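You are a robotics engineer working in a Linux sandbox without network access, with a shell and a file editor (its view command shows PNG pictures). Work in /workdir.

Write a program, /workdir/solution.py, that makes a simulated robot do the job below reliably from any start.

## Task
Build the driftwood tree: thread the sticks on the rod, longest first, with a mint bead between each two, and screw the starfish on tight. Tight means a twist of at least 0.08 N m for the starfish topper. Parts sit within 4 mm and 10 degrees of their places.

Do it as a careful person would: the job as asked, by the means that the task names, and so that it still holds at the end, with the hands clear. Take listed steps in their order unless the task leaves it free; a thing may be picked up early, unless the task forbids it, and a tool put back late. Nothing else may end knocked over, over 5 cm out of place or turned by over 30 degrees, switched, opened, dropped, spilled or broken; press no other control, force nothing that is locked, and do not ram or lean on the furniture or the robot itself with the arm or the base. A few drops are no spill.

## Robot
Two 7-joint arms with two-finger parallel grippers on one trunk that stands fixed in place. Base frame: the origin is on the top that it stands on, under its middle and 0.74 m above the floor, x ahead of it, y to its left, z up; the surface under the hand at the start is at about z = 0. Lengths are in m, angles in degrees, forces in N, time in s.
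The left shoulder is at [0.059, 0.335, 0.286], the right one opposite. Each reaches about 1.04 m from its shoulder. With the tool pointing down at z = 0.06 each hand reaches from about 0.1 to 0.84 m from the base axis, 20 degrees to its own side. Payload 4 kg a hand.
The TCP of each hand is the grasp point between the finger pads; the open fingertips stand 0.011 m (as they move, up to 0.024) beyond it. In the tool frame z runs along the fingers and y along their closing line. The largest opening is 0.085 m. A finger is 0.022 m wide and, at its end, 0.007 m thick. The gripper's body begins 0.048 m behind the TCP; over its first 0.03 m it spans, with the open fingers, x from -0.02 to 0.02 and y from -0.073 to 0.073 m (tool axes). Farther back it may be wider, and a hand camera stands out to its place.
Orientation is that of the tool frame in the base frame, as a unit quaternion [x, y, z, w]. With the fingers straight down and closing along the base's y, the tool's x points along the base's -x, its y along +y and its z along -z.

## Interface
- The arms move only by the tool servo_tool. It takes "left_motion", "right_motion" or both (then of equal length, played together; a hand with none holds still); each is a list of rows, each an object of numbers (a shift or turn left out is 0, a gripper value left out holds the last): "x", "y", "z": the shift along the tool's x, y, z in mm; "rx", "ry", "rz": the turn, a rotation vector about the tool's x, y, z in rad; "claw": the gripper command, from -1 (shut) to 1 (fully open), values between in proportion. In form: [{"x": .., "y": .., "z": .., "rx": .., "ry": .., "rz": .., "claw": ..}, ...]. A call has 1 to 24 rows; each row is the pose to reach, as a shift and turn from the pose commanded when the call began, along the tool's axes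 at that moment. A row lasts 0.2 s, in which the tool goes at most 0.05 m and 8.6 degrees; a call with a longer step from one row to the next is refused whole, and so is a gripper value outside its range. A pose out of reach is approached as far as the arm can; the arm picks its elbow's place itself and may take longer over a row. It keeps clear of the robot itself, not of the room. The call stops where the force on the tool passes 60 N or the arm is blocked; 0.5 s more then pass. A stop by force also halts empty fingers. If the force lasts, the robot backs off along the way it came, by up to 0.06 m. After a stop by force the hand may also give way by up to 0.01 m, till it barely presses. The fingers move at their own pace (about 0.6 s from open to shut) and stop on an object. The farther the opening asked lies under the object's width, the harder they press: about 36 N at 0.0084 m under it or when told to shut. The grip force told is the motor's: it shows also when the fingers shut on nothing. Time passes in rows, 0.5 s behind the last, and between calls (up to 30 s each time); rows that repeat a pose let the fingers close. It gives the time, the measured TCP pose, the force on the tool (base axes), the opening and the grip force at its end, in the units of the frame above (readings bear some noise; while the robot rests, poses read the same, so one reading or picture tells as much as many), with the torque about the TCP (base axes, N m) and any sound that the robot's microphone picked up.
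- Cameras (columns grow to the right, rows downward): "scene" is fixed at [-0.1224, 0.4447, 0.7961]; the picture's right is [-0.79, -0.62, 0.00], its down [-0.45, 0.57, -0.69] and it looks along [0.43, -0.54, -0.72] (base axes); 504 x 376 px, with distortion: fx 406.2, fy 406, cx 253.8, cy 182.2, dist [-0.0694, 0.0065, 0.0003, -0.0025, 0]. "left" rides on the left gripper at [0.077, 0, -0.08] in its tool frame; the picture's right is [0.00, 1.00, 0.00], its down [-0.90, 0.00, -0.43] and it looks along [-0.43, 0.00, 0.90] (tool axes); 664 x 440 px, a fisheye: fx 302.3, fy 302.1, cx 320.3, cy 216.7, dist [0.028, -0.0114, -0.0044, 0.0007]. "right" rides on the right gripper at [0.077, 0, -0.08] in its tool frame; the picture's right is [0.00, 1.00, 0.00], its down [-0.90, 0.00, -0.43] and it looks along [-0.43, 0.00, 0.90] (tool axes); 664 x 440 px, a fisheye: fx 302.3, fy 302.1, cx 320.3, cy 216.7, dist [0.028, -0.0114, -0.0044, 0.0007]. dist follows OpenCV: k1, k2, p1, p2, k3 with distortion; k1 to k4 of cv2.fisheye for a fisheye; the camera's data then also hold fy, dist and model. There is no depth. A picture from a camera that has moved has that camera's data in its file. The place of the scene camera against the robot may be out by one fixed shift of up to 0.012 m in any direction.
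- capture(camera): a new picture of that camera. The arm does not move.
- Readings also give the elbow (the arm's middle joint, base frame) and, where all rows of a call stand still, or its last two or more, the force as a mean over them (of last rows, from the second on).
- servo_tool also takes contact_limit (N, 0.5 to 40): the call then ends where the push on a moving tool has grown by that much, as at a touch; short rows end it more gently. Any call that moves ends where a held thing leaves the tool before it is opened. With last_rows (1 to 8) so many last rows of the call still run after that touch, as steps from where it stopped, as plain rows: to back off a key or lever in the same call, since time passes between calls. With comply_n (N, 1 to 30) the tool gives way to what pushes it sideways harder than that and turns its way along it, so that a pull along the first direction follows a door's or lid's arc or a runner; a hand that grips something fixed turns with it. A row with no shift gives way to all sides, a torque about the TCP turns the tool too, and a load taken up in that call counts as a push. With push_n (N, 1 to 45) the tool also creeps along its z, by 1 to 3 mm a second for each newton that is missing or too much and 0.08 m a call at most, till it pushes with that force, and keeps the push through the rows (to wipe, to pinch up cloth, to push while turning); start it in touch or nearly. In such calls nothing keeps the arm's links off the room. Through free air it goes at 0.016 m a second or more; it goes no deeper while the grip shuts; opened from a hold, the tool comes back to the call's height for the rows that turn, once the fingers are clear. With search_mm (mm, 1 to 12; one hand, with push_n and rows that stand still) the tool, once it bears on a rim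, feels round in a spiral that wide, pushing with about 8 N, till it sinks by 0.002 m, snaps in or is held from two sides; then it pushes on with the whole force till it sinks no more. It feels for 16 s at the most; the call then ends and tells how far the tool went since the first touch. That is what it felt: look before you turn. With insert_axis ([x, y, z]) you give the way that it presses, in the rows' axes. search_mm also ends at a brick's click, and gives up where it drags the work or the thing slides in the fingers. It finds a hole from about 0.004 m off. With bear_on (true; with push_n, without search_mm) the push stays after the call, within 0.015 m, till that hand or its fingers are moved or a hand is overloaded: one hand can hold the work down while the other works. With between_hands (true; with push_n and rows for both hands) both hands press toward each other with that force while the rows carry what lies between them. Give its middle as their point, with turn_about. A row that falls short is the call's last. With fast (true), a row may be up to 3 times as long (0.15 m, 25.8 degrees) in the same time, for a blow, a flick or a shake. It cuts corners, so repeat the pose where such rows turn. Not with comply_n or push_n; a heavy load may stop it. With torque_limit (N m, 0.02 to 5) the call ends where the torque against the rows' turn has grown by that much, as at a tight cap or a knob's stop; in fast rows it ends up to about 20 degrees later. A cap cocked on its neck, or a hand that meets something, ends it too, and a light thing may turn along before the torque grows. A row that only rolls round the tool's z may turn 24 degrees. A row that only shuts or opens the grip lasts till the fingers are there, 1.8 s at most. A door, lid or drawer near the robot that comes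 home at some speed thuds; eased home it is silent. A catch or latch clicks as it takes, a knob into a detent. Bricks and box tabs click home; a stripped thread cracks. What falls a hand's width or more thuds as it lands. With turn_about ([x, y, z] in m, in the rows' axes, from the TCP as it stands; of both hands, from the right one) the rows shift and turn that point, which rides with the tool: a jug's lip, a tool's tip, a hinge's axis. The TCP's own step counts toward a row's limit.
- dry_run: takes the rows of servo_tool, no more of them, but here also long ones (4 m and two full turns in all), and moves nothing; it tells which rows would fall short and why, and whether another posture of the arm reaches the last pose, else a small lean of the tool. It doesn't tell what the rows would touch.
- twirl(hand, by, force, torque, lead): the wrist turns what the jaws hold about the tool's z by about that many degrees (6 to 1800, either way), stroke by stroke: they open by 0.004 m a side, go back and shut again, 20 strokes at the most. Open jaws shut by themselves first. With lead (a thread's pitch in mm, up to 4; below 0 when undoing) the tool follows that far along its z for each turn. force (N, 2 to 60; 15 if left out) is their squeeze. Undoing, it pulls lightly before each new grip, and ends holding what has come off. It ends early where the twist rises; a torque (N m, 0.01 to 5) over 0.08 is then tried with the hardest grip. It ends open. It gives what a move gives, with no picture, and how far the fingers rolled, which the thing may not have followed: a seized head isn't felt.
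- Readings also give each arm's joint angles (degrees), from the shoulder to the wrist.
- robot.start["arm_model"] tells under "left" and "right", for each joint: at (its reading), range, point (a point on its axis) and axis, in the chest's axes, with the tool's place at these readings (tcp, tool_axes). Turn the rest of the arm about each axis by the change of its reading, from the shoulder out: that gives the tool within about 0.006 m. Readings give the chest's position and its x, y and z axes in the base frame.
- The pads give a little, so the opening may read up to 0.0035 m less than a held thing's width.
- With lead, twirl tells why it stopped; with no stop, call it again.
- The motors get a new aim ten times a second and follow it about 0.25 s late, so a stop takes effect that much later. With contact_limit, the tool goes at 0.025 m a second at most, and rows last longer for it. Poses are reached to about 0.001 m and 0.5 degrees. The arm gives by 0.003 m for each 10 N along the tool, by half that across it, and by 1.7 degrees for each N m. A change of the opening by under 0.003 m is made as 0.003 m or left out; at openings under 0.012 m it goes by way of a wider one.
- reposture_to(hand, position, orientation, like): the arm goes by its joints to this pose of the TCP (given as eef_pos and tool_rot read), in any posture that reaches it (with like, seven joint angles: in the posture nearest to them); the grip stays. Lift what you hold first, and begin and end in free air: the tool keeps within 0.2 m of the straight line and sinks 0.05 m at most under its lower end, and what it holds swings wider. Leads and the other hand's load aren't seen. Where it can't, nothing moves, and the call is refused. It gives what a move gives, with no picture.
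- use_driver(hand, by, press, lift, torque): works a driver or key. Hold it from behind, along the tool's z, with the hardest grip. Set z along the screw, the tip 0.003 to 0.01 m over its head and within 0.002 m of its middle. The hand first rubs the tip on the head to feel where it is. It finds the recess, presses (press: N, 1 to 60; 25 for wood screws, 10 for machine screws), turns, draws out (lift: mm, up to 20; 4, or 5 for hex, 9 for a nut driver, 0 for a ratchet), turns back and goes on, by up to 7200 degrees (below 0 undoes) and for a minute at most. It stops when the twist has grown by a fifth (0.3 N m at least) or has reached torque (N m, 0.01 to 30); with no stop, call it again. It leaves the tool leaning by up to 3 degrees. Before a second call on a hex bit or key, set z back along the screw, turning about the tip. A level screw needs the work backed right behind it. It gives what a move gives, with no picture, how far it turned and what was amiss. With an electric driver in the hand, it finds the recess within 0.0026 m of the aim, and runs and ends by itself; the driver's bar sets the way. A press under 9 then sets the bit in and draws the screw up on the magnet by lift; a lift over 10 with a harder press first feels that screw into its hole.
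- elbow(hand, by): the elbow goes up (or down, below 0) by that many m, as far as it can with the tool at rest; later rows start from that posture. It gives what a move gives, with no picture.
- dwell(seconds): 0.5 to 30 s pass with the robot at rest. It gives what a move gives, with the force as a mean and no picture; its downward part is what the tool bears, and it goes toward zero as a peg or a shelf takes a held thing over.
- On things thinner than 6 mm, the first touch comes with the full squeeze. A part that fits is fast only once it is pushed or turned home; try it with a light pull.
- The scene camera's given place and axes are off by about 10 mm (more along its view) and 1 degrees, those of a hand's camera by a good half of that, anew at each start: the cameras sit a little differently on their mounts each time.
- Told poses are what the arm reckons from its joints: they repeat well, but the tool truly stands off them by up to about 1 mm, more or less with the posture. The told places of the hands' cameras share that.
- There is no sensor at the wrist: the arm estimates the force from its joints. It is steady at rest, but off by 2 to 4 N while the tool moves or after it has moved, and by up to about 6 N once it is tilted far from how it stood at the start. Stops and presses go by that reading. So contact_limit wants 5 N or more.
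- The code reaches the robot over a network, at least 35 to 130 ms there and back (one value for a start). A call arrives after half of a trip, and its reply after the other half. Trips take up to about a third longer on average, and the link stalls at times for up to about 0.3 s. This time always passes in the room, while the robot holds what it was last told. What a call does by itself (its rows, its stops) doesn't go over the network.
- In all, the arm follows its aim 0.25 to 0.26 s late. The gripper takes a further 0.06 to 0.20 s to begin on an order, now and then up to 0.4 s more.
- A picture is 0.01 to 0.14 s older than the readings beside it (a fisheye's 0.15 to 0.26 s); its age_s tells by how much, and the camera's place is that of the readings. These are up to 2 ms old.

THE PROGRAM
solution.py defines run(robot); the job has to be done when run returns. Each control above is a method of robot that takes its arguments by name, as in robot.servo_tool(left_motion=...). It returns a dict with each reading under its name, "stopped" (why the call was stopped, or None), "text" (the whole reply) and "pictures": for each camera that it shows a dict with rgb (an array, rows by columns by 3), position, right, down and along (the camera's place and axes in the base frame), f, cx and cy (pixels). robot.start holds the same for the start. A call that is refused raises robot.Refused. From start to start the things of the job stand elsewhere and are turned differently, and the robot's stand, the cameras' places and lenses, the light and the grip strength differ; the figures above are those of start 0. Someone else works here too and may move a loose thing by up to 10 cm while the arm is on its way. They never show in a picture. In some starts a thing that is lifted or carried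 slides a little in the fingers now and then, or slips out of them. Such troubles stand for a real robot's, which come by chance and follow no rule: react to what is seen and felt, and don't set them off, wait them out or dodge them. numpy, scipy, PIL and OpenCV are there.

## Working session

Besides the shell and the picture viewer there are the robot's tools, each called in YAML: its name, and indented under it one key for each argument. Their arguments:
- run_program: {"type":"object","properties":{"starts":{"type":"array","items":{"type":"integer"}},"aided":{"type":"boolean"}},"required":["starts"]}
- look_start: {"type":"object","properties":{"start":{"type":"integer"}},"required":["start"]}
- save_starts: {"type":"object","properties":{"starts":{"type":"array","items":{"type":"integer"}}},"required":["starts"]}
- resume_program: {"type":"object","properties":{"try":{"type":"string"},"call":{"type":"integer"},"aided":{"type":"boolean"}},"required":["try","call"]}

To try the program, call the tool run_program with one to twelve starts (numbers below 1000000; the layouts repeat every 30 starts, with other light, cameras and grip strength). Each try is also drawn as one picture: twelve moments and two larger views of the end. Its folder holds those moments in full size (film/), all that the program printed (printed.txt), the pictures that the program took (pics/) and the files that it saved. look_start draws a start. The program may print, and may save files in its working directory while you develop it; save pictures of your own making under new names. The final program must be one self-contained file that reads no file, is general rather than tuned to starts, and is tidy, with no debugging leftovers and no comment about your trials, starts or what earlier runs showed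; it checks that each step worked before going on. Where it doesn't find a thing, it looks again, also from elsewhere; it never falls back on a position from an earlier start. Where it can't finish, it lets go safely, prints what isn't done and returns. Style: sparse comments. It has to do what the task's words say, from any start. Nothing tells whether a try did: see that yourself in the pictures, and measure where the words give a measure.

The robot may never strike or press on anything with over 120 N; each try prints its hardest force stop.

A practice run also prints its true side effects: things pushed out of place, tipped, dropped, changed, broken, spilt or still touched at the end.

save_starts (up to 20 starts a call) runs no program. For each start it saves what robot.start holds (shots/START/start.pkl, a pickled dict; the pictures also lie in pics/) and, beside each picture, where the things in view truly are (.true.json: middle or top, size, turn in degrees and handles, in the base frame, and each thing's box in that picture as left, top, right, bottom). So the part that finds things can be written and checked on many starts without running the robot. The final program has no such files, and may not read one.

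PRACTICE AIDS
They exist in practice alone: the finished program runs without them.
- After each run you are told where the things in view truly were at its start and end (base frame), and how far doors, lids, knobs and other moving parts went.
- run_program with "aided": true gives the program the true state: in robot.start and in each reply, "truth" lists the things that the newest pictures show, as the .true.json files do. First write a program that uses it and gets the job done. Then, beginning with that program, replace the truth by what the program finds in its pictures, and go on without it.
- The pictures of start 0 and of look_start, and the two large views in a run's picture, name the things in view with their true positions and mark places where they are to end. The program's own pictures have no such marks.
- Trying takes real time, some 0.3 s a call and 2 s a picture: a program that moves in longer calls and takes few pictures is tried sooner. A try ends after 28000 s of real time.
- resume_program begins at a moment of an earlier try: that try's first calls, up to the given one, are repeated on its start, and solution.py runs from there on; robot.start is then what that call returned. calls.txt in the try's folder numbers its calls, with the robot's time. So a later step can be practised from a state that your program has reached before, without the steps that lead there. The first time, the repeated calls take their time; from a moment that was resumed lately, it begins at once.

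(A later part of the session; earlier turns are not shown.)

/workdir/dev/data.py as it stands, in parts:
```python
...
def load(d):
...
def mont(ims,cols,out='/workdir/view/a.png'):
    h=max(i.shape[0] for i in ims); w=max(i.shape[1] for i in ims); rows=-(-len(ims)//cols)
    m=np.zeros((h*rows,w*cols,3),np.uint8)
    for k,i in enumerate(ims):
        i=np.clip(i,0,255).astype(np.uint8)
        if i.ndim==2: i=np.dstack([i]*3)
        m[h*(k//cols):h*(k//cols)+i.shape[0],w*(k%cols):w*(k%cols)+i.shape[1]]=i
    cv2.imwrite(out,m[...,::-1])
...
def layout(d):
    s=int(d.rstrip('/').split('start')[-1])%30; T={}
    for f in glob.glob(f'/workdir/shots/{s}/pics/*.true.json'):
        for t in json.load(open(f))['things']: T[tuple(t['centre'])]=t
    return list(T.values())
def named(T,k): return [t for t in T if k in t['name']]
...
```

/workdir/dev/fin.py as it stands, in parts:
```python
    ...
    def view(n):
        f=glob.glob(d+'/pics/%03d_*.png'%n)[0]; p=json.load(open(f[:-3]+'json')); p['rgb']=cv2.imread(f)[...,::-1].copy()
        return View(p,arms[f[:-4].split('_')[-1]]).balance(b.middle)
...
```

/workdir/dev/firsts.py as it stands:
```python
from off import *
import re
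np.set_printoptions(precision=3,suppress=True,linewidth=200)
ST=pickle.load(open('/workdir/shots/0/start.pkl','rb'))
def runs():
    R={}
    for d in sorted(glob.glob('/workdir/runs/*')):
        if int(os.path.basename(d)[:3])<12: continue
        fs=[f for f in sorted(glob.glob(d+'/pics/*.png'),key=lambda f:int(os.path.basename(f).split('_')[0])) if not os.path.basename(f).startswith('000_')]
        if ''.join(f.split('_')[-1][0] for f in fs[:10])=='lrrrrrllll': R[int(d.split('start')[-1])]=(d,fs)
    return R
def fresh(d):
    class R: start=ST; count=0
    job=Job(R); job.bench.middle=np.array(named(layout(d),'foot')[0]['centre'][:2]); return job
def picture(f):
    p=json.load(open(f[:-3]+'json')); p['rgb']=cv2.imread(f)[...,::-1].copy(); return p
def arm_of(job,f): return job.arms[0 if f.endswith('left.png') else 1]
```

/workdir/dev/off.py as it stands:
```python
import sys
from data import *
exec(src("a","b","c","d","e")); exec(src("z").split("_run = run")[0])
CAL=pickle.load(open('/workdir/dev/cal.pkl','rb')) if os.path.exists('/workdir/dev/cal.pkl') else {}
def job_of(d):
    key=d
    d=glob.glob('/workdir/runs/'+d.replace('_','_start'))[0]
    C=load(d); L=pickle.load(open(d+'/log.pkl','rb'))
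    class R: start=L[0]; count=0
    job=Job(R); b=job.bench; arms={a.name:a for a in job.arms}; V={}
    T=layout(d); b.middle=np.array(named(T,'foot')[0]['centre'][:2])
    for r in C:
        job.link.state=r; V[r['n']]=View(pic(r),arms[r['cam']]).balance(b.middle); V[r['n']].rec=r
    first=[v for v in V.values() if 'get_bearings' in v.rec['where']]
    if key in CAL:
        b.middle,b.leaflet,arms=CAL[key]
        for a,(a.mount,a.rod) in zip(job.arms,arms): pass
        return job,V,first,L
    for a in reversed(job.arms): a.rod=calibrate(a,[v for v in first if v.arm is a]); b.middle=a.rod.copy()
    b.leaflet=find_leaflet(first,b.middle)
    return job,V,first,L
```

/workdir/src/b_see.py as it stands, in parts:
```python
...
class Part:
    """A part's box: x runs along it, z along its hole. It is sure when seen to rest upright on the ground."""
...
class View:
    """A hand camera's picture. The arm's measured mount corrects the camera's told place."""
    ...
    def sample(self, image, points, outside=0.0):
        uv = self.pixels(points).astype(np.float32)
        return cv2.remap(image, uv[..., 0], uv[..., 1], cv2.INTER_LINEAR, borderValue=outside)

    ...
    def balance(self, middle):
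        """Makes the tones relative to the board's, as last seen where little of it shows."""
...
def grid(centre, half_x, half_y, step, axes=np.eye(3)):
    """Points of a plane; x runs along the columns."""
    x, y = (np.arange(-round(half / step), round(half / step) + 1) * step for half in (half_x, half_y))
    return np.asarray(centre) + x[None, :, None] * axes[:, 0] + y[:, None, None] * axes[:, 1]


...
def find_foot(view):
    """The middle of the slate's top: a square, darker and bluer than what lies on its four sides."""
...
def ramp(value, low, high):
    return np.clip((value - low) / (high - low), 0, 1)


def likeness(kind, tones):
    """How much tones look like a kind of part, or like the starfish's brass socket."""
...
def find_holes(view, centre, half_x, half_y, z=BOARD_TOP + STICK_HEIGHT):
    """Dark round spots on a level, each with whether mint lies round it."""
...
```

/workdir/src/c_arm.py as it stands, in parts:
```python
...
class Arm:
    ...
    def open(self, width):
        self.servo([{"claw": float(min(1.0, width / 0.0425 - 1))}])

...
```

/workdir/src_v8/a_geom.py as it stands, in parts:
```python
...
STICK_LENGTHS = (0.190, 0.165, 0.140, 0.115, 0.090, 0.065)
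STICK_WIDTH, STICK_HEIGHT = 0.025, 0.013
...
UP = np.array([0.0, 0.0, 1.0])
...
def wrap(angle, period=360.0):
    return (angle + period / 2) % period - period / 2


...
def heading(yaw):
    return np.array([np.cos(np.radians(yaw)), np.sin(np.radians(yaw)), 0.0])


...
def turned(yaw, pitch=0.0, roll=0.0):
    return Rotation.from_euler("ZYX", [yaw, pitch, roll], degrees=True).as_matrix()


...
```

run_program:
  starts: [305,1079,1008,1114,1110,1113,1071,7]
  aided: true

```text
start 305: the program ran to its end; ended at 1057 s after 527 calls; force stops 0; side effects: none; picture: runs/052_start305/film.png
truly, at the start (base frame, m): driftwood stick middle [0.243, 0.245, 0.019], turned -88.0 degrees; mint barrel bead middle [0.308, -0.155, 0.02], turned -90.0 degrees; driftwood stick middle [0.187, -0.185, 0.019], turned -92.0 degrees; mint barrel bead middle [0.308, -0.21, 0.02], turned -90.0 degrees; driftwood stick middle [0.359, 0.235, 0.019], turned -93.0 degrees; mint barrel bead middle [0.308, -0.265, 0.02], turned -90.0 degrees; driftwood stick middle [0.183, 0.23, 0.019], turned -87.0 degrees; mint barrel bead middle [0.363, -0.18, 0.02], turned -90.0 degrees; driftwood stick middle [0.248, -0.205, 0.019], turned -86.0 degrees; mint barrel bead middle [0.363, -0.24, 0.02], turned -90.0 degrees; driftwood stick middle [0.301, 0.18, 0.019], turned -93.0 degrees; starfish topper middle [0.319, -0.062, 0.044], turned 3.0 degrees; driftwood tree leaflet middle [0.522, 0.022, 0.133], turned -88.0 degrees; slate tree foot middle [0.268, 0.03, 0.115], turned -90.0 degrees; driftwood project board middle [0.268, 0.03, 0.011], turned -90.0 degrees
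truly, at the end (base frame, m): driftwood stick middle [0.268, 0.03, 0.059], turned -83.0 degrees; driftwood stick middle [0.267, 0.03, 0.087], turned -115.0 degrees; driftwood stick middle [0.267, 0.03, 0.116], turned 109.0 degrees; mint barrel bead middle [0.268, 0.031, 0.189], turned -92.0 degrees; driftwood stick middle [0.268, 0.03, 0.145], turned -102.0 degrees; mint barrel bead middle [0.268, 0.03, 0.102], turned -94.0 degrees; driftwood stick middle [0.268, 0.03, 0.174], turned -64.0 degrees; mint barrel bead middle [0.268, 0.03, 0.16], turned -80.0 degrees; driftwood stick middle [0.268, 0.03, 0.203], turned -98.0 degrees; starfish topper middle [0.268, 0.03, 0.242], turned 88.0 degrees
  #521 stroke 2074 2 [ 267.7   30.   243.  -109.1    0.1   -0.1] [0.7 0.2 0.6] 0.06 9.2 [(0.242, 88.0)]
The tree is built and the starfish is tight.

start 1079: the program ran to its end; ended at 83 s after 62 calls; force stops 0; side effects: none; picture: runs/052_start1079/film.png
truly, at the start (base frame, m): driftwood stick middle [0.243, 0.295, 0.019], turned -88.0 degrees; mint barrel bead middle [0.291, -0.092, 0.02], turned 167.0 degrees; driftwood stick middle [0.187, -0.135, 0.019], turned -92.0 degrees; mint barrel bead middle [0.308, -0.16, 0.02], turned -90.0 degrees; driftwood stick middle [0.359, 0.285, 0.019], turned -93.0 degrees; mint barrel bead middle [0.308, -0.215, 0.02], turned -90.0 degrees; driftwood stick middle [0.183, 0.28, 0.019], turned -87.0 degrees; mint barrel bead middle [0.363, -0.13, 0.02], turned -90.0 degrees; driftwood stick middle [0.248, -0.155, 0.019], turned -86.0 degrees; mint barrel bead middle [0.363, -0.19, 0.02], turned -90.0 degrees; driftwood stick middle [0.301, 0.23, 0.019], turned -93.0 degrees; starfish topper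 middle [0.392, -0.049, 0.044], turned -104.0 degrees; driftwood tree leaflet middle [0.528, 0.08, 0.133], turned -90.0 degrees; slate tree foot middle [0.268, 0.08, 0.115], turned -90.0 degrees; driftwood project board middle [0.268, 0.08, 0.011], turned -90.0 degrees
truly, at the end (base frame, m): driftwood stick middle [0.243, 0.295, 0.019], turned -88.0 degrees; mint barrel bead middle [0.291, -0.092, 0.02], turned 167.0 degrees; driftwood stick middle [0.187, -0.135, 0.019], turned -92.0 degrees; mint barrel bead middle [0.308, -0.16, 0.02], turned -90.0 degrees; driftwood stick middle [0.359, 0.285, 0.019], turned -93.0 degrees; mint barrel bead middle [0.308, -0.215, 0.02], turned -90.0 degrees; driftwood stick middle [0.183, 0.28, 0.019], turned -87.0 degrees; mint barrel bead middle [0.363, -0.13, 0.02], turned -90.0 degrees; driftwood stick middle [0.248, -0.155, 0.019], turned -86.0 degrees; mint barrel bead middle [0.363, -0.19, 0.02], turned -90.0 degrees; driftwood stick middle [0.301, 0.23, 0.019], turned -93.0 degrees; starfish topper middle [0.392, -0.049, 0.044], turned -104.0 degrees
Not done: 11 of 11 sticks and beads, and the starfish, because the right camera can't make out the rod.

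start 1008: the program ran to its end; ended at 1205 s after 617 calls; force stops 0; side effects: none; picture: runs/052_start1008/film.png
truly, at the start (base frame, m): driftwood stick middle [0.243, 0.245, 0.019], turned -88.0 degrees; mint barrel bead middle [0.308, -0.155, 0.02], turned -90.0 degrees; driftwood stick middle [0.187, -0.185, 0.019], turned -92.0 degrees; mint barrel bead middle [0.308, -0.21, 0.02], turned -90.0 degrees; driftwood stick middle [0.349, 0.227, 0.019], turned -90.0 degrees; mint barrel bead middle [0.308, -0.265, 0.02], turned -90.0 degrees; driftwood stick middle [0.183, 0.23, 0.019], turned -87.0 degrees; mint barrel bead middle [0.363, -0.18, 0.02], turned -90.0 degrees; driftwood stick middle [0.257, -0.196, 0.019], turned -106.0 degrees; mint barrel bead middle [0.363, -0.24, 0.02], turned -90.0 degrees; driftwood stick middle [0.301, 0.18, 0.019], turned -93.0 degrees; starfish topper middle [0.427, 0.076, 0.027], turned -100.0 degrees; driftwood tree leaflet middle [0.528, 0.03, 0.133], turned -90.0 degrees; slate tree foot middle [0.268, 0.03, 0.115], turned -90.0 degrees; driftwood project board middle [0.268, 0.03, 0.011], turned -90.0 degrees
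truly, at the end (base frame, m): driftwood stick middle [0.269, 0.03, 0.059], turned -83.0 degrees; driftwood stick middle [0.268, 0.03, 0.087], turned -116.0 degrees; driftwood stick middle [0.268, 0.029, 0.116], turned 109.0 degrees; driftwood stick middle [0.268, 0.029, 0.145], turned -104.0 degrees; mint barrel bead middle [0.269, 0.03, 0.073], turned -94.0 degrees; driftwood stick middle [0.268, 0.031, 0.174], turned -64.0 degrees; driftwood stick middle [0.269, 0.03, 0.203], turned -98.0 degrees; starfish topper middle [0.268, 0.03, 0.242], turned 89.0 degrees
  #611 stroke 2071 2 [268.4  30.3 243.   73.2   0.2   0. ] [ 2.6 -0.5 -0.8] -0.08 49.1 [(0.242, 89.0)]
The tree is built and the starfish is tight.

start 1114: the program ran to its end; ended at 869 s after 493 calls; force stops 0; side effects: none; picture: runs/052_start1114/film.png
truly, at the start (base frame, m): driftwood stick middle [0.243, 0.245, 0.019], turned -88.0 degrees; mint barrel bead middle [0.308, -0.155, 0.02], turned -90.0 degrees; driftwood stick middle [0.187, -0.185, 0.019], turned -92.0 degrees; mint barrel bead middle [0.312, -0.22, 0.02], turned -146.0 degrees; driftwood stick middle [0.359, 0.235, 0.019], turned -93.0 degrees; mint barrel bead middle [0.308, -0.265, 0.02], turned -90.0 degrees; driftwood stick middle [0.183, 0.23, 0.019], turned -87.0 degrees; mint barrel bead middle [0.379, -0.186, 0.02], turned -177.0 degrees; driftwood stick middle [0.248, -0.205, 0.019], turned -86.0 degrees; mint barrel bead middle [0.363, -0.24, 0.02], turned -90.0 degrees; driftwood stick middle [0.301, 0.18, 0.019], turned -93.0 degrees; starfish topper middle [0.381, -0.11, 0.044], turned 15.0 degrees; driftwood tree leaflet middle [0.532, 0.046, 0.133], turned -90.0 degrees; slate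 tree foot middle [0.268, 0.03, 0.115], turned -90.0 degrees; driftwood project board middle [0.268, 0.03, 0.011], turned -90.0 degrees
truly, at the end (base frame, m): driftwood stick middle [0.243, 0.245, 0.019], turned -88.0 degrees; mint barrel bead middle [0.308, -0.155, 0.02], turned -90.0 degrees; driftwood stick middle [0.187, -0.185, 0.019], turned -92.0 degrees; mint barrel bead middle [0.312, -0.22, 0.02], turned -146.0 degrees; driftwood stick middle [0.359, 0.235, 0.019], turned -93.0 degrees; mint barrel bead middle [0.308, -0.265, 0.02], turned -90.0 degrees; driftwood stick middle [0.183, 0.23, 0.019], turned -87.0 degrees; mint barrel bead middle [0.379, -0.186, 0.02], turned -177.0 degrees; driftwood stick middle [0.248, -0.205, 0.019], turned -86.0 degrees; mint barrel bead middle [0.363, -0.24, 0.02], turned -90.0 degrees; driftwood stick middle [0.301, 0.18, 0.019], turned -93.0 degrees; starfish topper middle [0.381, -0.11, 0.044], turned 15.0 degrees
  #490 TROUBLE the stick is no longer where it was
Not done: 11 of 11 sticks and beads, and the starfish, because the stick is no longer where it was.

start 1110: the program ran to its end; ended at 866 s after 419 calls; force stops 0; side effects: none; picture: runs/052_start1110/film.png
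truly, at the start (base frame, m): driftwood stick middle [0.243, 0.195, 0.019], turned -88.0 degrees; mint barrel bead middle [0.308, -0.205, 0.02], turned -90.0 degrees; driftwood stick middle [0.187, -0.235, 0.019], turned -92.0 degrees; mint barrel bead middle [0.291, -0.244, 0.02], turned 6.0 degrees; driftwood stick middle [0.359, 0.185, 0.019], turned -93.0 degrees; mint barrel bead middle [0.308, -0.315, 0.02], turned -90.0 degrees; driftwood stick middle [0.183, 0.18, 0.019], turned -87.0 degrees; mint barrel bead middle [0.363, -0.23, 0.02], turned -90.0 degrees; driftwood stick middle [0.248, -0.255, 0.019], turned -86.0 degrees; mint barrel bead middle [0.36, -0.273, 0.02], turned 84.0 degrees; driftwood stick middle [0.301, 0.13, 0.019], turned -93.0 degrees; starfish topper middle [0.297, -0.158, 0.044], turned -36.0 degrees; driftwood tree leaflet middle [0.514, -0.07, 0.133], turned -91.0 degrees; slate tree foot middle [0.268, -0.02, 0.115], turned -90.0 degrees; driftwood project board middle [0.268, -0.02, 0.011], turned -90.0 degrees
truly, at the end (base frame, m): driftwood stick middle [0.268, -0.02, 0.059], turned -84.0 degrees; mint barrel bead middle [0.268, -0.021, 0.189], turned -91.0 degrees; driftwood stick middle [0.267, -0.02, 0.087], turned -116.0 degrees; driftwood stick middle [0.266, -0.02, 0.116], turned 109.0 degrees; driftwood stick middle [0.268, -0.021, 0.145], turned -101.0 degrees; driftwood stick middle [0.268, -0.02, 0.174], turned -64.0 degrees; driftwood stick middle [0.268, -0.02, 0.203], turned -98.0 degrees; starfish topper middle [0.268, -0.02, 0.242], turned 74.0 degrees
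  #410 stroke 2090 2 [ 268.1  -20.   243.  -126.8    0.2    0.1] [ 0.5 -0.9  0.4] 0.43 -8.7 [(0.242, 74.0)]
The tree is built and the starfish is tight.

start 1113: the program ran to its end; ended at 890 s after 446 calls; force stops 0; side effects: none; picture: runs/052_start1113/film.png
truly, at the start (base frame, m): driftwood stick middle [0.293, 0.195, 0.019], turned -88.0 degrees; mint barrel bead middle [0.358, -0.205, 0.02], turned -90.0 degrees; driftwood stick middle [0.237, -0.235, 0.019], turned -92.0 degrees; mint barrel bead middle [0.358, -0.26, 0.02], turned -90.0 degrees; driftwood stick middle [0.409, 0.185, 0.019], turned -93.0 degrees; mint barrel bead middle [0.371, -0.332, 0.02], turned 2.0 degrees; driftwood stick middle [0.233, 0.18, 0.019], turned -87.0 degrees; mint barrel bead middle [0.413, -0.23, 0.02], turned -90.0 degrees; driftwood stick middle [0.298, -0.255, 0.019], turned -86.0 degrees; mint barrel bead middle [0.401, -0.289, 0.02], turned -169.0 degrees; driftwood stick middle [0.351, 0.13, 0.019], turned -93.0 degrees; starfish topper middle [0.43, -0.117, 0.044], turned 176.0 degrees; driftwood tree leaflet middle [0.574, -0.038, 0.133], turned -90.0 degrees; slate tree foot middle [0.318, -0.02, 0.115], turned -90.0 degrees; driftwood project board middle [0.318, -0.02, 0.011], turned -90.0 degrees
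truly, at the end (base frame, m): driftwood stick middle [0.317, -0.02, 0.059], turned -84.0 degrees; driftwood stick middle [0.316, -0.02, 0.087], turned -115.0 degrees; mint barrel bead middle [0.317, -0.021, 0.131], turned -95.0 degrees; driftwood stick middle [0.318, -0.02, 0.116], turned -71.0 degrees; mint barrel bead middle [0.317, -0.021, 0.189], turned 2.0 degrees; driftwood stick middle [0.317, -0.021, 0.145], turned -101.0 degrees; driftwood stick middle [0.318, -0.021, 0.174], turned -64.0 degrees; driftwood stick middle [0.317, -0.021, 0.203], turned -97.0 degrees; starfish topper middle [0.317, -0.021, 0.242], turned -84.0 degrees
  #439 stroke last 12.383068401950368 None 0.58 [(0.242, -84.0)]
The tree is built and the starfish is tight.

start 1071: the program ran to its end; ended at 926 s after 456 calls; force stops 0; side effects: none; picture: runs/052_start1071/film.png
truly, at the start (base frame, m): driftwood stick middle [0.243, 0.245, 0.019], turned -88.0 degrees; mint barrel bead middle [0.308, -0.155, 0.02], turned -90.0 degrees; driftwood stick middle [0.173, -0.203, 0.019], turned 91.0 degrees; mint barrel bead middle [0.308, -0.21, 0.02], turned -90.0 degrees; driftwood stick middle [0.359, 0.235, 0.019], turned -93.0 degrees; mint barrel bead middle [0.308, -0.265, 0.02], turned -90.0 degrees; driftwood stick middle [0.183, 0.23, 0.019], turned -87.0 degrees; mint barrel bead middle [0.363, -0.18, 0.02], turned -90.0 degrees; driftwood stick middle [0.248, -0.205, 0.019], turned -86.0 degrees; mint barrel bead middle [0.363, -0.24, 0.02], turned -90.0 degrees; driftwood stick middle [0.301, 0.18, 0.019], turned -93.0 degrees; starfish topper middle [0.29, -0.085, 0.044], turned 105.0 degrees; driftwood tree leaflet middle [0.517,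 0.057, 0.133], turned -89.0 degrees; slate tree foot middle [0.268, 0.03, 0.115], turned -90.0 degrees; driftwood project board middle [0.268, 0.03, 0.011], turned -90.0 degrees
truly, at the end (base frame, m): driftwood stick middle [0.268, 0.03, 0.059], turned -84.0 degrees; driftwood stick middle [0.27, 0.029, 0.087], turned 65.0 degrees; driftwood stick middle [0.268, 0.029, 0.116], turned 109.0 degrees; driftwood stick middle [0.268, 0.03, 0.145], turned -101.0 degrees; driftwood stick middle [0.268, 0.029, 0.174], turned -64.0 degrees; driftwood stick middle [0.268, 0.029, 0.203], turned -98.0 degrees; starfish topper middle [0.268, 0.03, 0.242], turned -86.0 degrees
  #449 stroke 2066 2 [ 268.1   30.1  243.3 -102.     0.1    0.1] [0.  0.9 0. ] 0.03 8.1 [(0.242, -87.0)]
The tree is built and the starfish is tight.

start 7: the program ran to its end; ended at 1230 s after 647 calls; force stops 0; side effects: none; picture: runs/052_start7/film.png
truly, at the start (base frame, m): driftwood stick middle [0.243, 0.245, 0.019], turned -88.0 degrees; mint barrel bead middle [0.308, -0.155, 0.02], turned -90.0 degrees; driftwood stick middle [0.187, -0.185, 0.019], turned -92.0 degrees; mint barrel bead middle [0.308, -0.21, 0.02], turned -90.0 degrees; driftwood stick middle [0.367, 0.213, 0.019], turned -75.0 degrees; mint barrel bead middle [0.308, -0.265, 0.02], turned -90.0 degrees; driftwood stick middle [0.183, 0.23, 0.019], turned -87.0 degrees; mint barrel bead middle [0.363, -0.18, 0.02], turned -90.0 degrees; driftwood stick middle [0.256, -0.191, 0.019], turned 79.0 degrees; mint barrel bead middle [0.363, -0.24, 0.02], turned -90.0 degrees; driftwood stick middle [0.301, 0.18, 0.019], turned -93.0 degrees; starfish topper middle [0.36, -0.089, 0.044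], turned -36.0 degrees; driftwood tree leaflet middle [0.526, 0.044, 0.133], turned -87.0 degrees; slate tree foot middle [0.268, 0.03, 0.115], turned -90.0 degrees; driftwood project board middle [0.268, 0.03, 0.011], turned -90.0 degrees
truly, at the end (base frame, m): driftwood stick middle [0.268, 0.029, 0.059], turned -84.0 degrees; driftwood stick middle [0.267, 0.031, 0.087], turned -115.0 degrees; driftwood stick middle [0.27, 0.03, 0.116], turned -71.0 degrees; driftwood stick middle [0.269, 0.03, 0.145], turned -101.0 degrees; driftwood stick middle [0.269, 0.03, 0.174], turned 116.0 degrees; driftwood stick middle [0.268, 0.03, 0.203], turned -98.0 degrees; starfish topper middle [0.268, 0.03, 0.242], turned 92.0 degrees
  #640 stroke 2068 2 [ 268.5   30.   242.9 -104.2   -0.1    0.1] [-0.1 -0.8 -0.3] -0.1 6.9 [(0.242, 92.0)]
The tree is built and the starfish is tight.
```

```bash
cd /workdir/dev; for s in 305 1008 1114 7; do echo == $s; grep -E "TROUBLE|stock|RESCUE|fit|fan|TURN" ../runs/052_start$s/out.txt | cut -c1-210 | sed 's/bea22([-0-9,]*) //g' | head -14; done; cat > t35.py <<'E'
from firsts import *
R=runs(); ims=[]
for s,ks in eval(sys.argv[1]):
    d,fs=R[s]; job=fresh(d)
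    for k,f in enumerate(fs[:max(ks)+1]):
        v=View(picture(f),arm_of(job,f)).balance(job.bench.middle)
        if k in ks:
            im=v.picture['rgb'].copy(); print(s,k,v.arm.board_tone)
            cv2.putText(im,'%d %d %s'%(s,k,v.arm.name),(10,40),0,1.2,(255,0,0),3)
            ims+=[im,255*np.dstack([likeness('starfish',v.tones),likeness('stick',v.tones),likeness('bead',v.tones)])]
mont([cv2.resize(i,None,fx=.6,fy=.6,interpolation=cv2.INTER_AREA) for i in ims],4)
E
timeout 400 python3 t35.py "[(1079,[1,2,3,5]),(1114,[0,6,7,10])]"
```

```text
== 305
  fit starfish [317.9 -62.4  44. ] [2. 0. 0.] True misfit 0.55
  #44 stock sta54(51,-92,T0) sti65(33,150) sti90(-19,-235) sti115(-84,200) sti140(91,205) sti165(-79,-215) sti190(-24,215)
  fit starfish [317.9 -62.4  44. ] [2. 0. 0.] True misfit 0.41
  #66 RESCUE starfish 0.054 right [-88.  -0.   0.] 0.054 tilt (0, 0)
  #75 misfit 0.05 [ 0.9 -0.1  0. ]
  fit starfish [365.  -70.6  44. ] [-17.   0.   0.] True misfit 0.48
  #111 stock sta54(98,-100,T0) sti65(33,150) sti90(-19,-235) sti115(-84,199) sti140(90,205) sti165(-79,-215) sti190(-23,214)
  fit starfish [365.5 -71.1  44. ] [-15.   0.   0.] True misfit 0.04
  #146 TROUBLE the fingers met something beside the stick
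  fit starfish [364.9 -70.5  44. ] [164.   0.   0.] True misfit 0.24
  #172 stock sta54(98,-100) sti65(33,149) sti90(-19,-235) sti115(-84,199) sti140(90,204) sti165(-79,-215) sti190(-15,244)
  #447 fan [0, -2, 2, 0, -6, 0] true [0, -1, -1, -1, -1, 0]
  #456 misfit 0.04 [-0.1 -0.4  0. ]
== 1008
  fit starfish [426.4  75.   27.1] [75. 20. 53.] False misfit 0.22
  #45 stock sta54(157,44,T55) sti65(33,149) sti90(-11,-225) sti115(-84,199) sti140(79,196) sti165(-80,-214) sti190(-24,214)
  fit starfish [427.   75.6  27.6] [80. 14. 57.] False misfit 0.13
  #66 RESCUE starfish 0.054 right [177. -34.  12.] 0.035 tilt (12, 93)
  #80 misfit 0.14 [-0.3  0.5  0. ]
  fit starfish [ 369.2 -110.6   19.6] [45. 12. 91.] False misfit 0.10
  #117 stock sta54(100,-140,T90) sti65(32,149) sti90(-11,-225) sti115(-84,199) sti140(79,196) sti165(-80,-214) sti190(-24,214)
  fit starfish [ 369.4 -110.3   19.9] [45. 12. 93.] False misfit 0.10
  #140 RESCUE starfish 0.054 right [91. 50.  9.] 0.035 tilt (0, 0)
  #144 misfit 0.24 [-0.4 -0.8  0. ]
  fit starfish [369.8  90.2  44. ] [-31.   0.   0.] True misfit 0.09
  #187 stock sta54(101,60) sti65(33,149) sti90(-11,-225) sti115(-84,200) sti140(79,197) sti165(-80,-214) sti190(-24,214)
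  #199 TROUBLE the fingers met something beside the stick
  fit starfish [369.8  90.1  44. ] [-32.   0.   0.] True misfit 0.10
== 1114
  fit starfish [ 381.1 -109.4   44. ] [14.  0.  0.] True misfit 0.34
  fit stick [179.6 271.4  17.4] [94.  1.  0.] False misfit 0.27
  #44 stock sta54(112,-139) sti65(32,149) sti90(-20,-234) sti115(90,205) sti165(-80,-214) sti190(-89,240,T0)
  fit stick [181.5 267.7  30.2] [ 93. -10.  -0.] False misfit 0.47
  #62 RESCUE stick 0.19 left [93. 45.  0.] 0.025 tilt (0, 0)
  #68 misfit 0.69 [-27.5  -5.1   0. ]
  #68 TROUBLE the stick is no longer where it was
  fit starfish [ 381.8 -109.5   44. ] [15.  0.  0.] True misfit 0.18
  fit stick [288.7 340.   41.5] [-2. -2. -0.] False misfit 0.42
  #92 stock sta54(113,-139) sti65(32,148) sti90(-20,-234) sti115(90,204) sti165(-24,214) sti190(19,309,T1)
  fit stick [286.4 334.4  60.6] [2. 7. 0.] False misfit 0.52
  #119 RESCUE stick 0.19 left [-178.   15.    0.] 0.025 tilt (0, 0)
  #125 misfit 0.48 [-0.2  7.4  0. ]
  #131 TROUBLE the fingers missed the stick
== 7
  fit starfish [359.5 -88.4  44. ] [142.   0.   0.] True misfit 0.14
  #46 stock sta54(91,-118) sti65(33,150) sti90(-11,-221) sti115(-84,200) sti140(98,183) sti165(-79,-215) sti190(-24,215)
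  #164 TROUBLE the stick slipped out of the fingers
  #189 fan [0, 0] true [-1, -1]
  fit starfish [359.3 -88.2  44. ] [143.   0.   0.] True misfit 0.17
  #189 stock sta54(91,-118) sti65(32,150) sti90(-11,-220) sti115(-85,199) sti140(99,183)
  #247 TROUBLE the stick is no longer where it was
  #271 fan [0, -2, 0] true [-1, -1, -1]
  fit starfish [359.2 -88.1  44. ] [142.   0.   0.] True misfit 0.21
  fit stick [374.7 296.5  36. ] [87. -3. -0.] False misfit 0.42
  #271 stock sta54(91,-118) sti65(32,150) sti90(-11,-221) sti115(106,266,T2)
  fit stick [390.1 295.2  -3.8] [85. 17.  0.] False misfit 0.63
  #300 RESCUE stick 0.115 left [-95.  15.  -0.] 0.025 tilt (0, 0)
  #304 misfit inf [0. 0. 0.]Traceback (most recent call last):
  File "/workdir/dev/t35.py", line 4, in <module>
    d,fs=R[s]; job=fresh(d)
         ~^^^
KeyError: 1079
```

View /workdir/view/a.png

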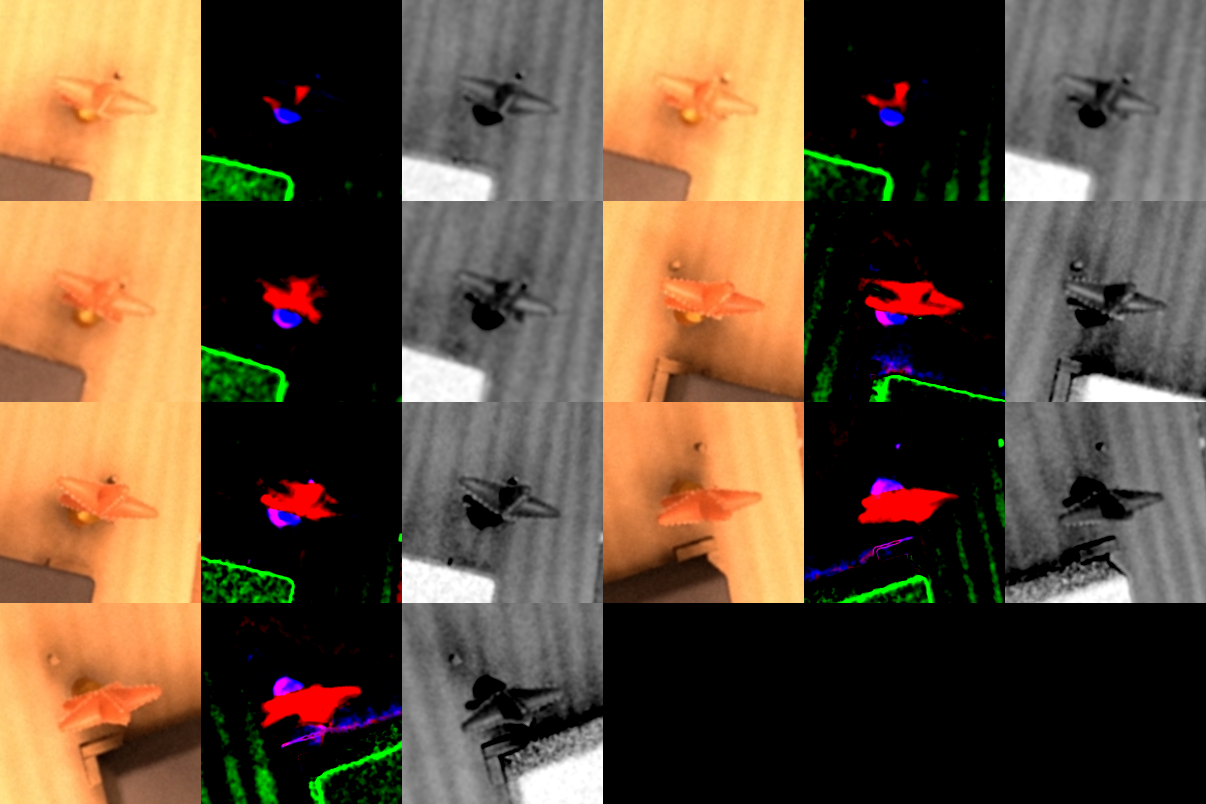

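```bash
cd /workdir/dev; sed -i "s/for f in fs\[:10\])=='lrrrrrllll'/for f in fs[:6])=='lrrrrr'/" firsts.py; timeout 400 python3 t35.py "[(1079,[1,2,3,5]),(1114,[0,6,7,10])]"
```

```text
1079 1 [ 5.571  0.113 -0.166]
1079 2 [ 5.534  0.116 -0.306]
1079 3 [ 5.579  0.112 -0.146]
1079 5 [ 5.572  0.113 -0.169]
1114 0 [ 5.538  0.147 -0.276]
1114 6 [ 5.533  0.147 -0.288]
1114 7 [ 5.503  0.153 -0.317]
1114 10 [ 5.541  0.147 -0.276]
```

View /workdir/view/a.png

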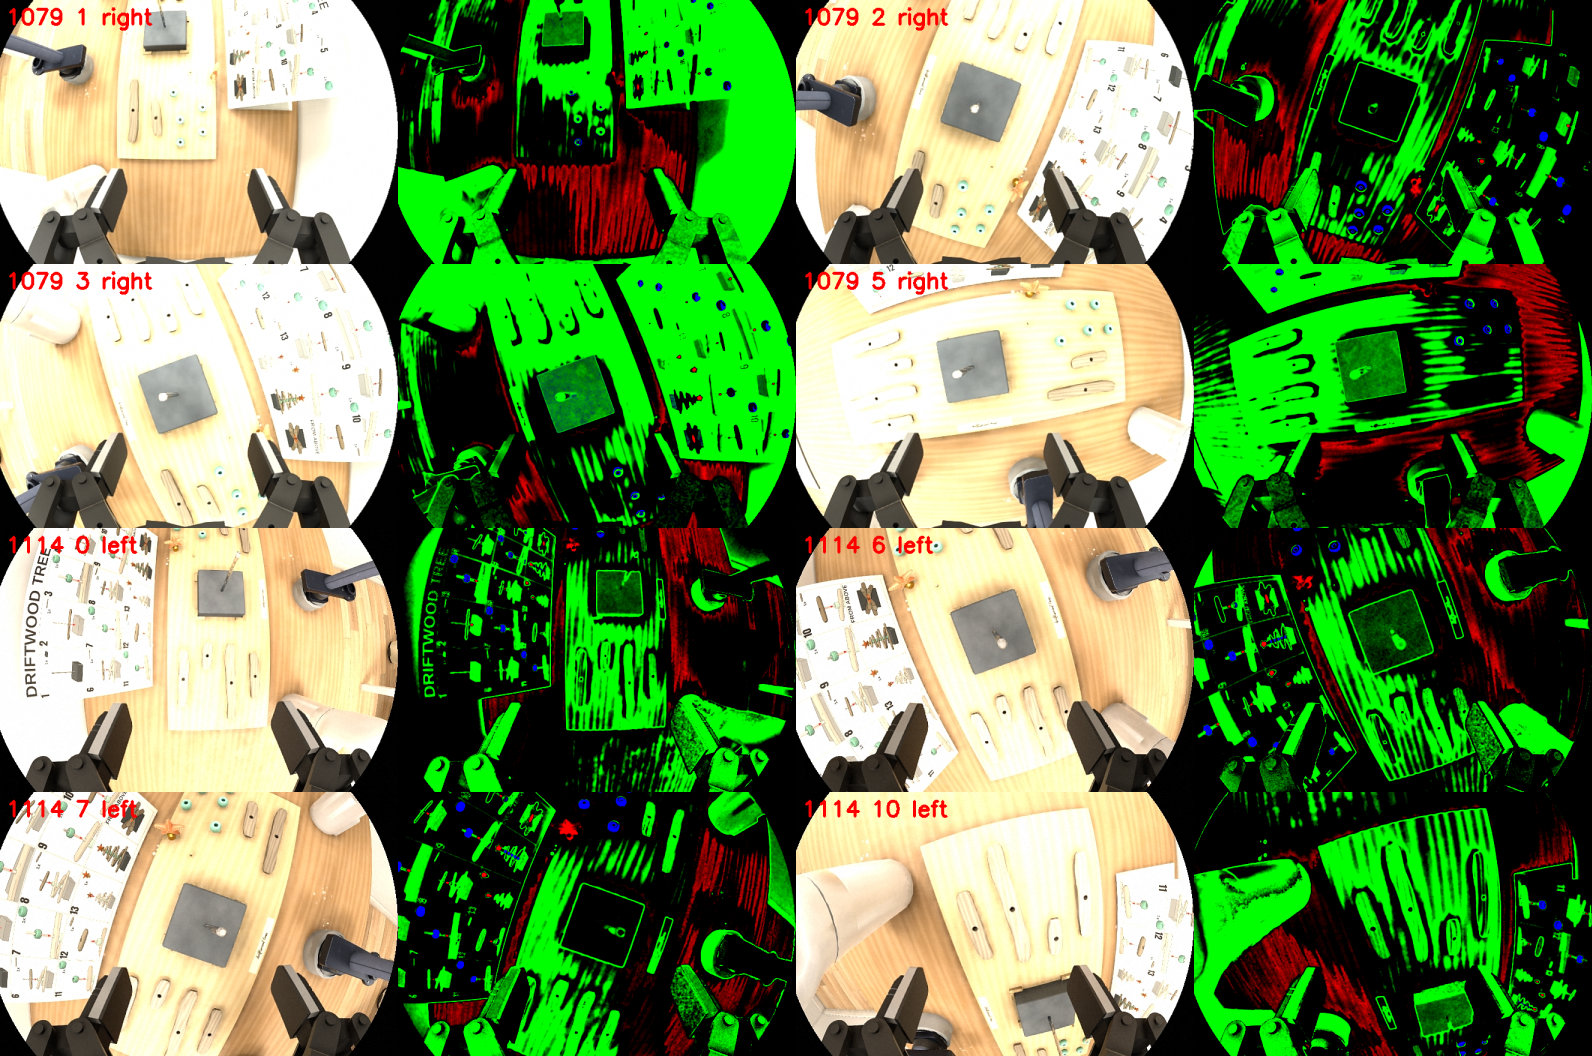

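```bash
cd /workdir/dev; cat > t36.py <<'E'
from firsts import *
R=runs(); ims=[]
for s,ks in eval(sys.argv[1]):
    d,fs=R[s]; job=fresh(d); m=job.bench.middle; T=named(layout(d),'stick')
    for k,f in enumerate(fs[:max(ks)+1]):
        v=View(picture(f),arm_of(job,f))
        if s==1079 and k<6:
            print(k,find_foot(v))
        v.balance(m)
        if k not in ks: continue
        n=0
        for t in sorted(T,key=lambda t:-v.arm.side*t['centre'][1]):
            h=find_holes(v,t['centre'][:2],.015,.015)
            if not h or n>2: continue
            n+=1
            pts=grid(h[0][0]-UP*0.0065,.11,.03,.001,turned(t['yaw']))
            rgb=v.sample(v.picture['rgb'],pts); b=np.log(cv2.GaussianBlur(rgb.min(2).astype(np.float32),(0,0),1)+4); l=v.sample(v.tones,pts)[...,0]
            ims+=[rgb,1500*cv2.morphologyEx(l,cv2.MORPH_BLACKHAT,np.ones((35,35)))]
mont(ims,6)
E
timeout 400 python3 t36.py "[(1079,[1,2,3,5]),(1114,[0,6,7,10,14,15,16,17]),(7,[0,6]),(305,[0,6]),(300,[0]),(1110,[6])]"
```

```text
0 [0.272 0.074 0.052]
1 None
2 None
3 None
4 None
5 None
```

View /workdir/view/a.png

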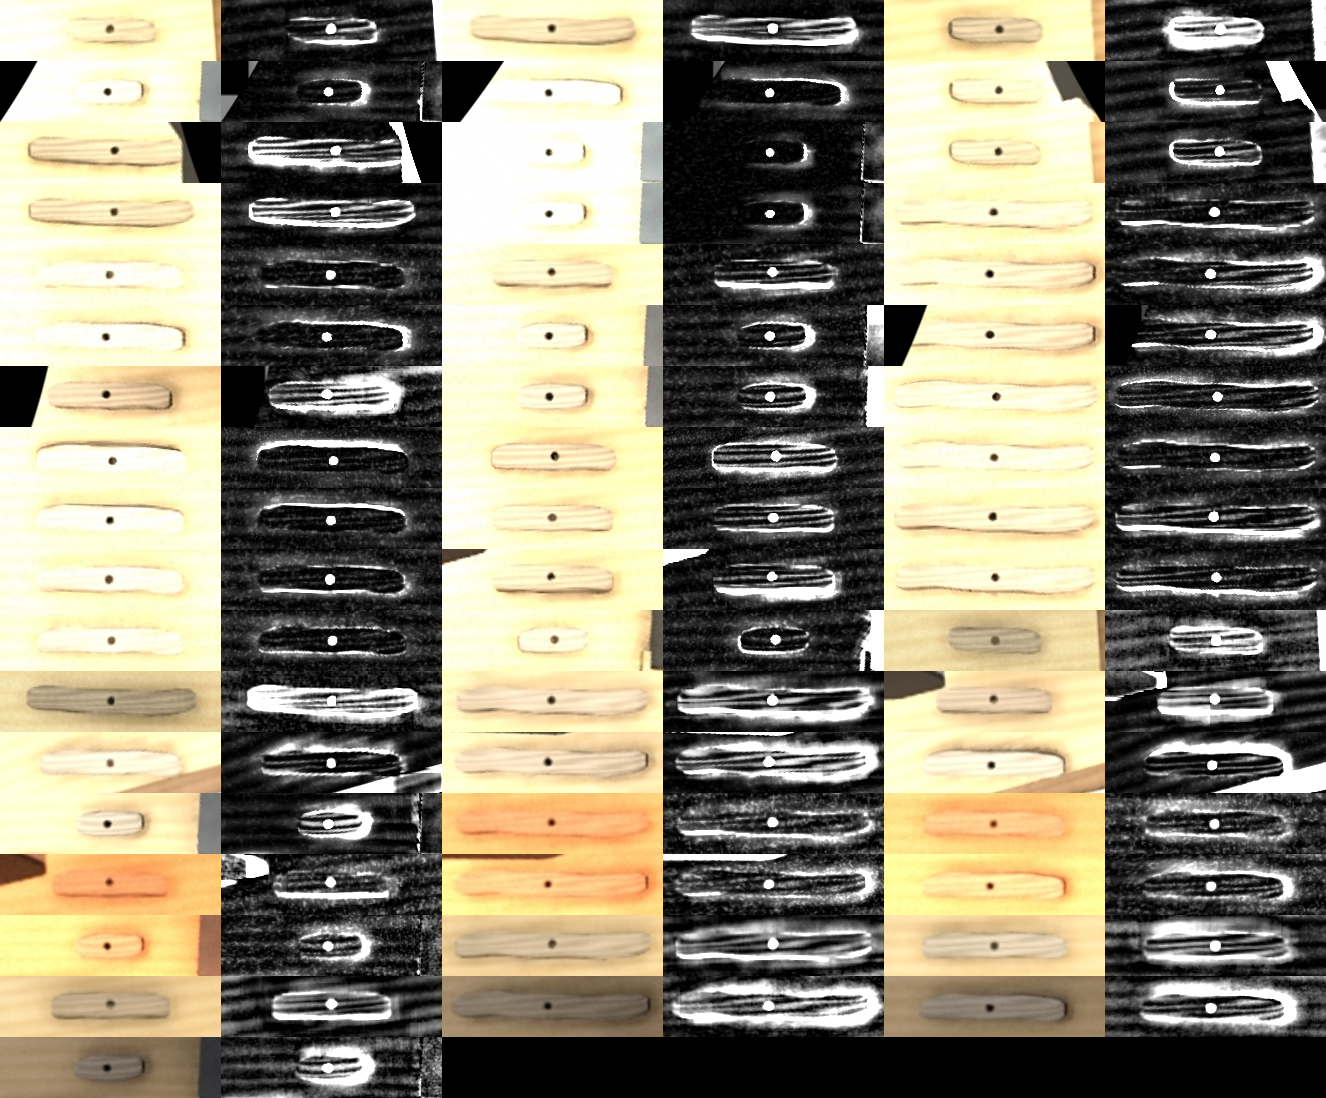

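```bash
cd /workdir/dev; cat > t37.py <<'E'
from firsts import *
R=runs(); cases=[]
for s,(d,fs) in R.items():
    job=fresh(d); m=job.bench.middle; T=named(layout(d),'stick')
    for k,f in enumerate(fs[:45 if s in (1079,1114) else 10]):
        p=picture(f)
        if (p['rgb'][...,1]>247).mean()<0.04 and k>1: continue
        v=View(p,arm_of(job,f)).balance(m)
        gl=(cv2.blur(p['rgb'][...,1],(3,3))>247).astype(np.float32)
        for t in T:
            pts=grid(t['centre'],.04,.04,.004); g=v.sample(gl,pts).mean()
            if g<0.02: continue
            h=find_holes(v,t['centre'][:2],.012,.012)
            if h: cases.append((s,k,f,m,v.arm.board_tone.copy(),v.arm.slate_tone,g,h[0][0]-UP*.0065,max(t['size']),t['yaw']))
pickle.dump(cases,open('/tmp/cases.pkl','wb')); print(len(cases),len({c[0] for c in cases}),np.histogram([c[6] for c in cases],[0,.1,.2,.3,.45,.6,.8,1.01])[0],sorted({c[8] for c in cases}))
E
timeout 550 python3 t37.py
cat > t38.py <<'E'
from firsts import *
cases=pickle.load(open('/tmp/cases.pkl','rb')); job=fresh('start0')
@functools.lru_cache(4)
def vw(i):
    s,k,f,m,bt,st=cases[i][:6]; a=arm_of(job,f); a.board_tone=bt.copy(); a.slate_tone=st
    return View(picture(f),a).balance(m)
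firsti={}
def rim_fit(view,centre,length=None,lo=.015,hi=.06,base=.3,k=15,band=.003,wide=0.0):
    step=.001
    points=grid(centre,.105,.105,step); shown=view.sample(view.unhidden,points)>.99
    rim=(ramp(cv2.morphologyEx(view.sample(view.tones,points)[...,0],cv2.MORPH_BLACKHAT,np.ones((k,k))),lo,hi)-base)*shown
    best=[]
    for yaw in range(0,180,2):
        x,y,_=np.moveaxis(abs((points-centre)@turned(yaw)),-1,0); near=y<.02; x,y,r=x[near],y[near],rim[near]
        for size in [length] if length else STICK_LENGTHS:
            best.append((r[abs(np.maximum(x-size/2,y-STICK_WIDTH/2)-wide)<band].sum(),yaw,size))
    sc,yaw,size=max(best)
    ends=view.sample(view.unhidden,(centre+np.outer([-1,1],heading(yaw))*(size/2+.006))[None])>.99
    return Part('stick',centre,turned(yaw),(size,0,0),sure=ends.all()) if sc>0 else None
def evaluate(fits,step=1):
    rows={n:[] for n in fits}
    for i,c in list(enumerate(cases))[::step]:
        v=vw(firsti.setdefault(c[2],i)); L=min(STICK_LENGTHS,key=lambda l:abs(l-c[8]))
        for n,fit in fits.items():
            p=fit(v,c[7]); ok=p and p.sure
            rows[n].append([c[6],not ok,ok and p.size[0]!=L,abs(wrap(p.yaw-c[9],180)) if ok else 0,c[0],c[1],L,p.size[0] if ok else 0])
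    for n,r in rows.items():
        r=np.array([[x or 0 for x in q] for q in r],float); print(n,end=': ')
        for a,b in ((0,.15),(.15,.3),(.3,.5),(.5,.75),(.75,2)):
            q=r[(r[:,0]>=a)&(r[:,0]<b)]; print('n%d none%d len%d yaw>3:%d >6:%d'%(len(q),q[:,1].sum(),q[:,2].sum(),(q[:,3]>3).sum(),(q[:,3]>6).sum()),end=' | ')
        print(flush=True); rows[n]=r
    return rows
if __name__=='__main__': evaluate({'colour':fit_stick,'rim':rim_fit})
E
timeout 500 python3 t38.py
```

```text
278 25 [66 29 26 22 21 47 67] [0.065, 0.09, 0.115, 0.14, 0.165, 0.19]
colour: n87 none22 len6 yaw>3:1 >6:0 | n34 none11 len4 yaw>3:0 >6:0 | n27 none8 len2 yaw>3:0 >6:0 | n50 none37 len2 yaw>3:0 >6:0 | n80 none67 len2 yaw>3:0 >6:0 | 
rim: n87 none20 len13 yaw>3:13 >6:12 | n34 none6 len6 yaw>3:3 >6:3 | n27 none5 len1 yaw>3:1 >6:1 | n50 none14 len8 yaw>3:1 >6:0 | n80 none6 len1 yaw>3:0 >6:0 | 
```

```bash
cd /workdir/dev; cat > t39.py <<'E'
from t38 import *
P=functools.partial
r=evaluate({'rim':rim_fit,'base.45':P(rim_fit,base=.45),'k9':P(rim_fit,k=9),'k7 .01-.05':P(rim_fit,k=7,lo=.01,hi=.05),'k25':P(rim_fit,k=25,base=.4),'lo.03':P(rim_fit,lo=.03,hi=.08,base=.25),'in':P(rim_fit,wide=-.001),'out':P(rim_fit,wide=.001),'band4':P(rim_fit,band=.004),'hi.12':P(rim_fit,lo=.02,hi=.12,base=.2)})['rim']
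print(r[(r[:,0]>.3)&((r[:,2]>0)|(r[:,3]>3))])
E
timeout 550 python3 t39.py
```

```text
rim: n87 none20 len13 yaw>3:13 >6:12 | n34 none6 len6 yaw>3:3 >6:3 | n27 none5 len1 yaw>3:1 >6:1 | n50 none14 len8 yaw>3:1 >6:0 | n80 none6 len1 yaw>3:0 >6:0 | 
base.45: n87 none18 len6 yaw>3:4 >6:3 | n34 none7 len2 yaw>3:0 >6:0 | n27 none5 len0 yaw>3:0 >6:0 | n50 none14 len7 yaw>3:1 >6:0 | n80 none29 len2 yaw>3:0 >6:0 | 
k9: n87 none18 len7 yaw>3:2 >6:2 | n34 none7 len3 yaw>3:0 >6:0 | n27 none5 len0 yaw>3:0 >6:0 | n50 none14 len5 yaw>3:1 >6:0 | n80 none30 len5 yaw>3:0 >6:0 | 
k7 .01-.05: n87 none18 len6 yaw>3:0 >6:0 | n34 none7 len4 yaw>3:0 >6:0 | n27 none5 len1 yaw>3:0 >6:0 | n50 none14 len5 yaw>3:1 >6:0 | n80 none34 len7 yaw>3:0 >6:0 | 
k25: n87 none19 len25 yaw>3:20 >6:19 | n34 none7 len10 yaw>3:6 >6:6 | n27 none5 len4 yaw>3:3 >6:2 | n50 none13 len12 yaw>3:4 >6:1 | n80 none14 len11 yaw>3:1 >6:1 | 
lo.03: n87 none18 len12 yaw>3:12 >6:11 | n34 none7 len5 yaw>3:3 >6:3 | n27 none5 len1 yaw>3:1 >6:1 | n50 none14 len5 yaw>3:0 >6:0 | n80 none17 len0 yaw>3:1 >6:0 | 
in: n87 none20 len16 yaw>3:13 >6:13 | n34 none7 len8 yaw>3:4 >6:4 | n27 none5 len2 yaw>3:1 >6:1 | n50 none15 len11 yaw>3:1 >6:1 | n80 none8 len9 yaw>3:0 >6:0 | 
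out: n87 none19 len18 yaw>3:15 >6:14 | n34 none6 len7 yaw>3:3 >6:3 | n27 none5 len2 yaw>3:3 >6:2 | n50 none14 len9 yaw>3:4 >6:0 | n80 none6 len1 yaw>3:3 >6:0 | 
band4: n87 none19 len16 yaw>3:14 >6:14 | n34 none6 len6 yaw>3:4 >6:4 | n27 none5 len1 yaw>3:1 >6:1 | n50 none14 len5 yaw>3:0 >6:0 | n80 none10 len1 yaw>3:0 >6:0 | 
hi.12: n87 none18 len12 yaw>3:11 >6:11 | n34 none7 len5 yaw>3:3 >6:3 | n27 none5 len1 yaw>3:1 >6:1 | n50 none14 len4 yaw>3:0 >6:0 | n80 none15 len1 yaw>3:0 >6:0 | 
[[   0.309    0.       1.      71.     149.       8.       0.065    0.14 ]
 [   0.593    0.       1.       2.    1079.       1.       0.165    0.14 ]
 [   0.736    0.       1.       2.    1079.       1.       0.09     0.065]
 [   0.628    0.       1.       2.    1079.       5.       0.165    0.14 ]
 [   0.504    0.       0.       4.    1079.       6.       0.09     0.09 ]
 [   0.651    0.       1.       2.    1079.       9.       0.165    0.14 ]
 [   0.63     0.       1.       2.    1079.      13.       0.165    0.14 ]
 [   0.862    0.       1.       1.    1114.       9.       0.14     0.165]
 [   0.742    0.       1.       1.    1114.      12.       0.14     0.165]
 [   0.684    0.       1.       1.    1114.      20.       0.14     0.165]
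 [   0.715    0.       1.       1.    1114.      43.       0.14     0.165]]
```

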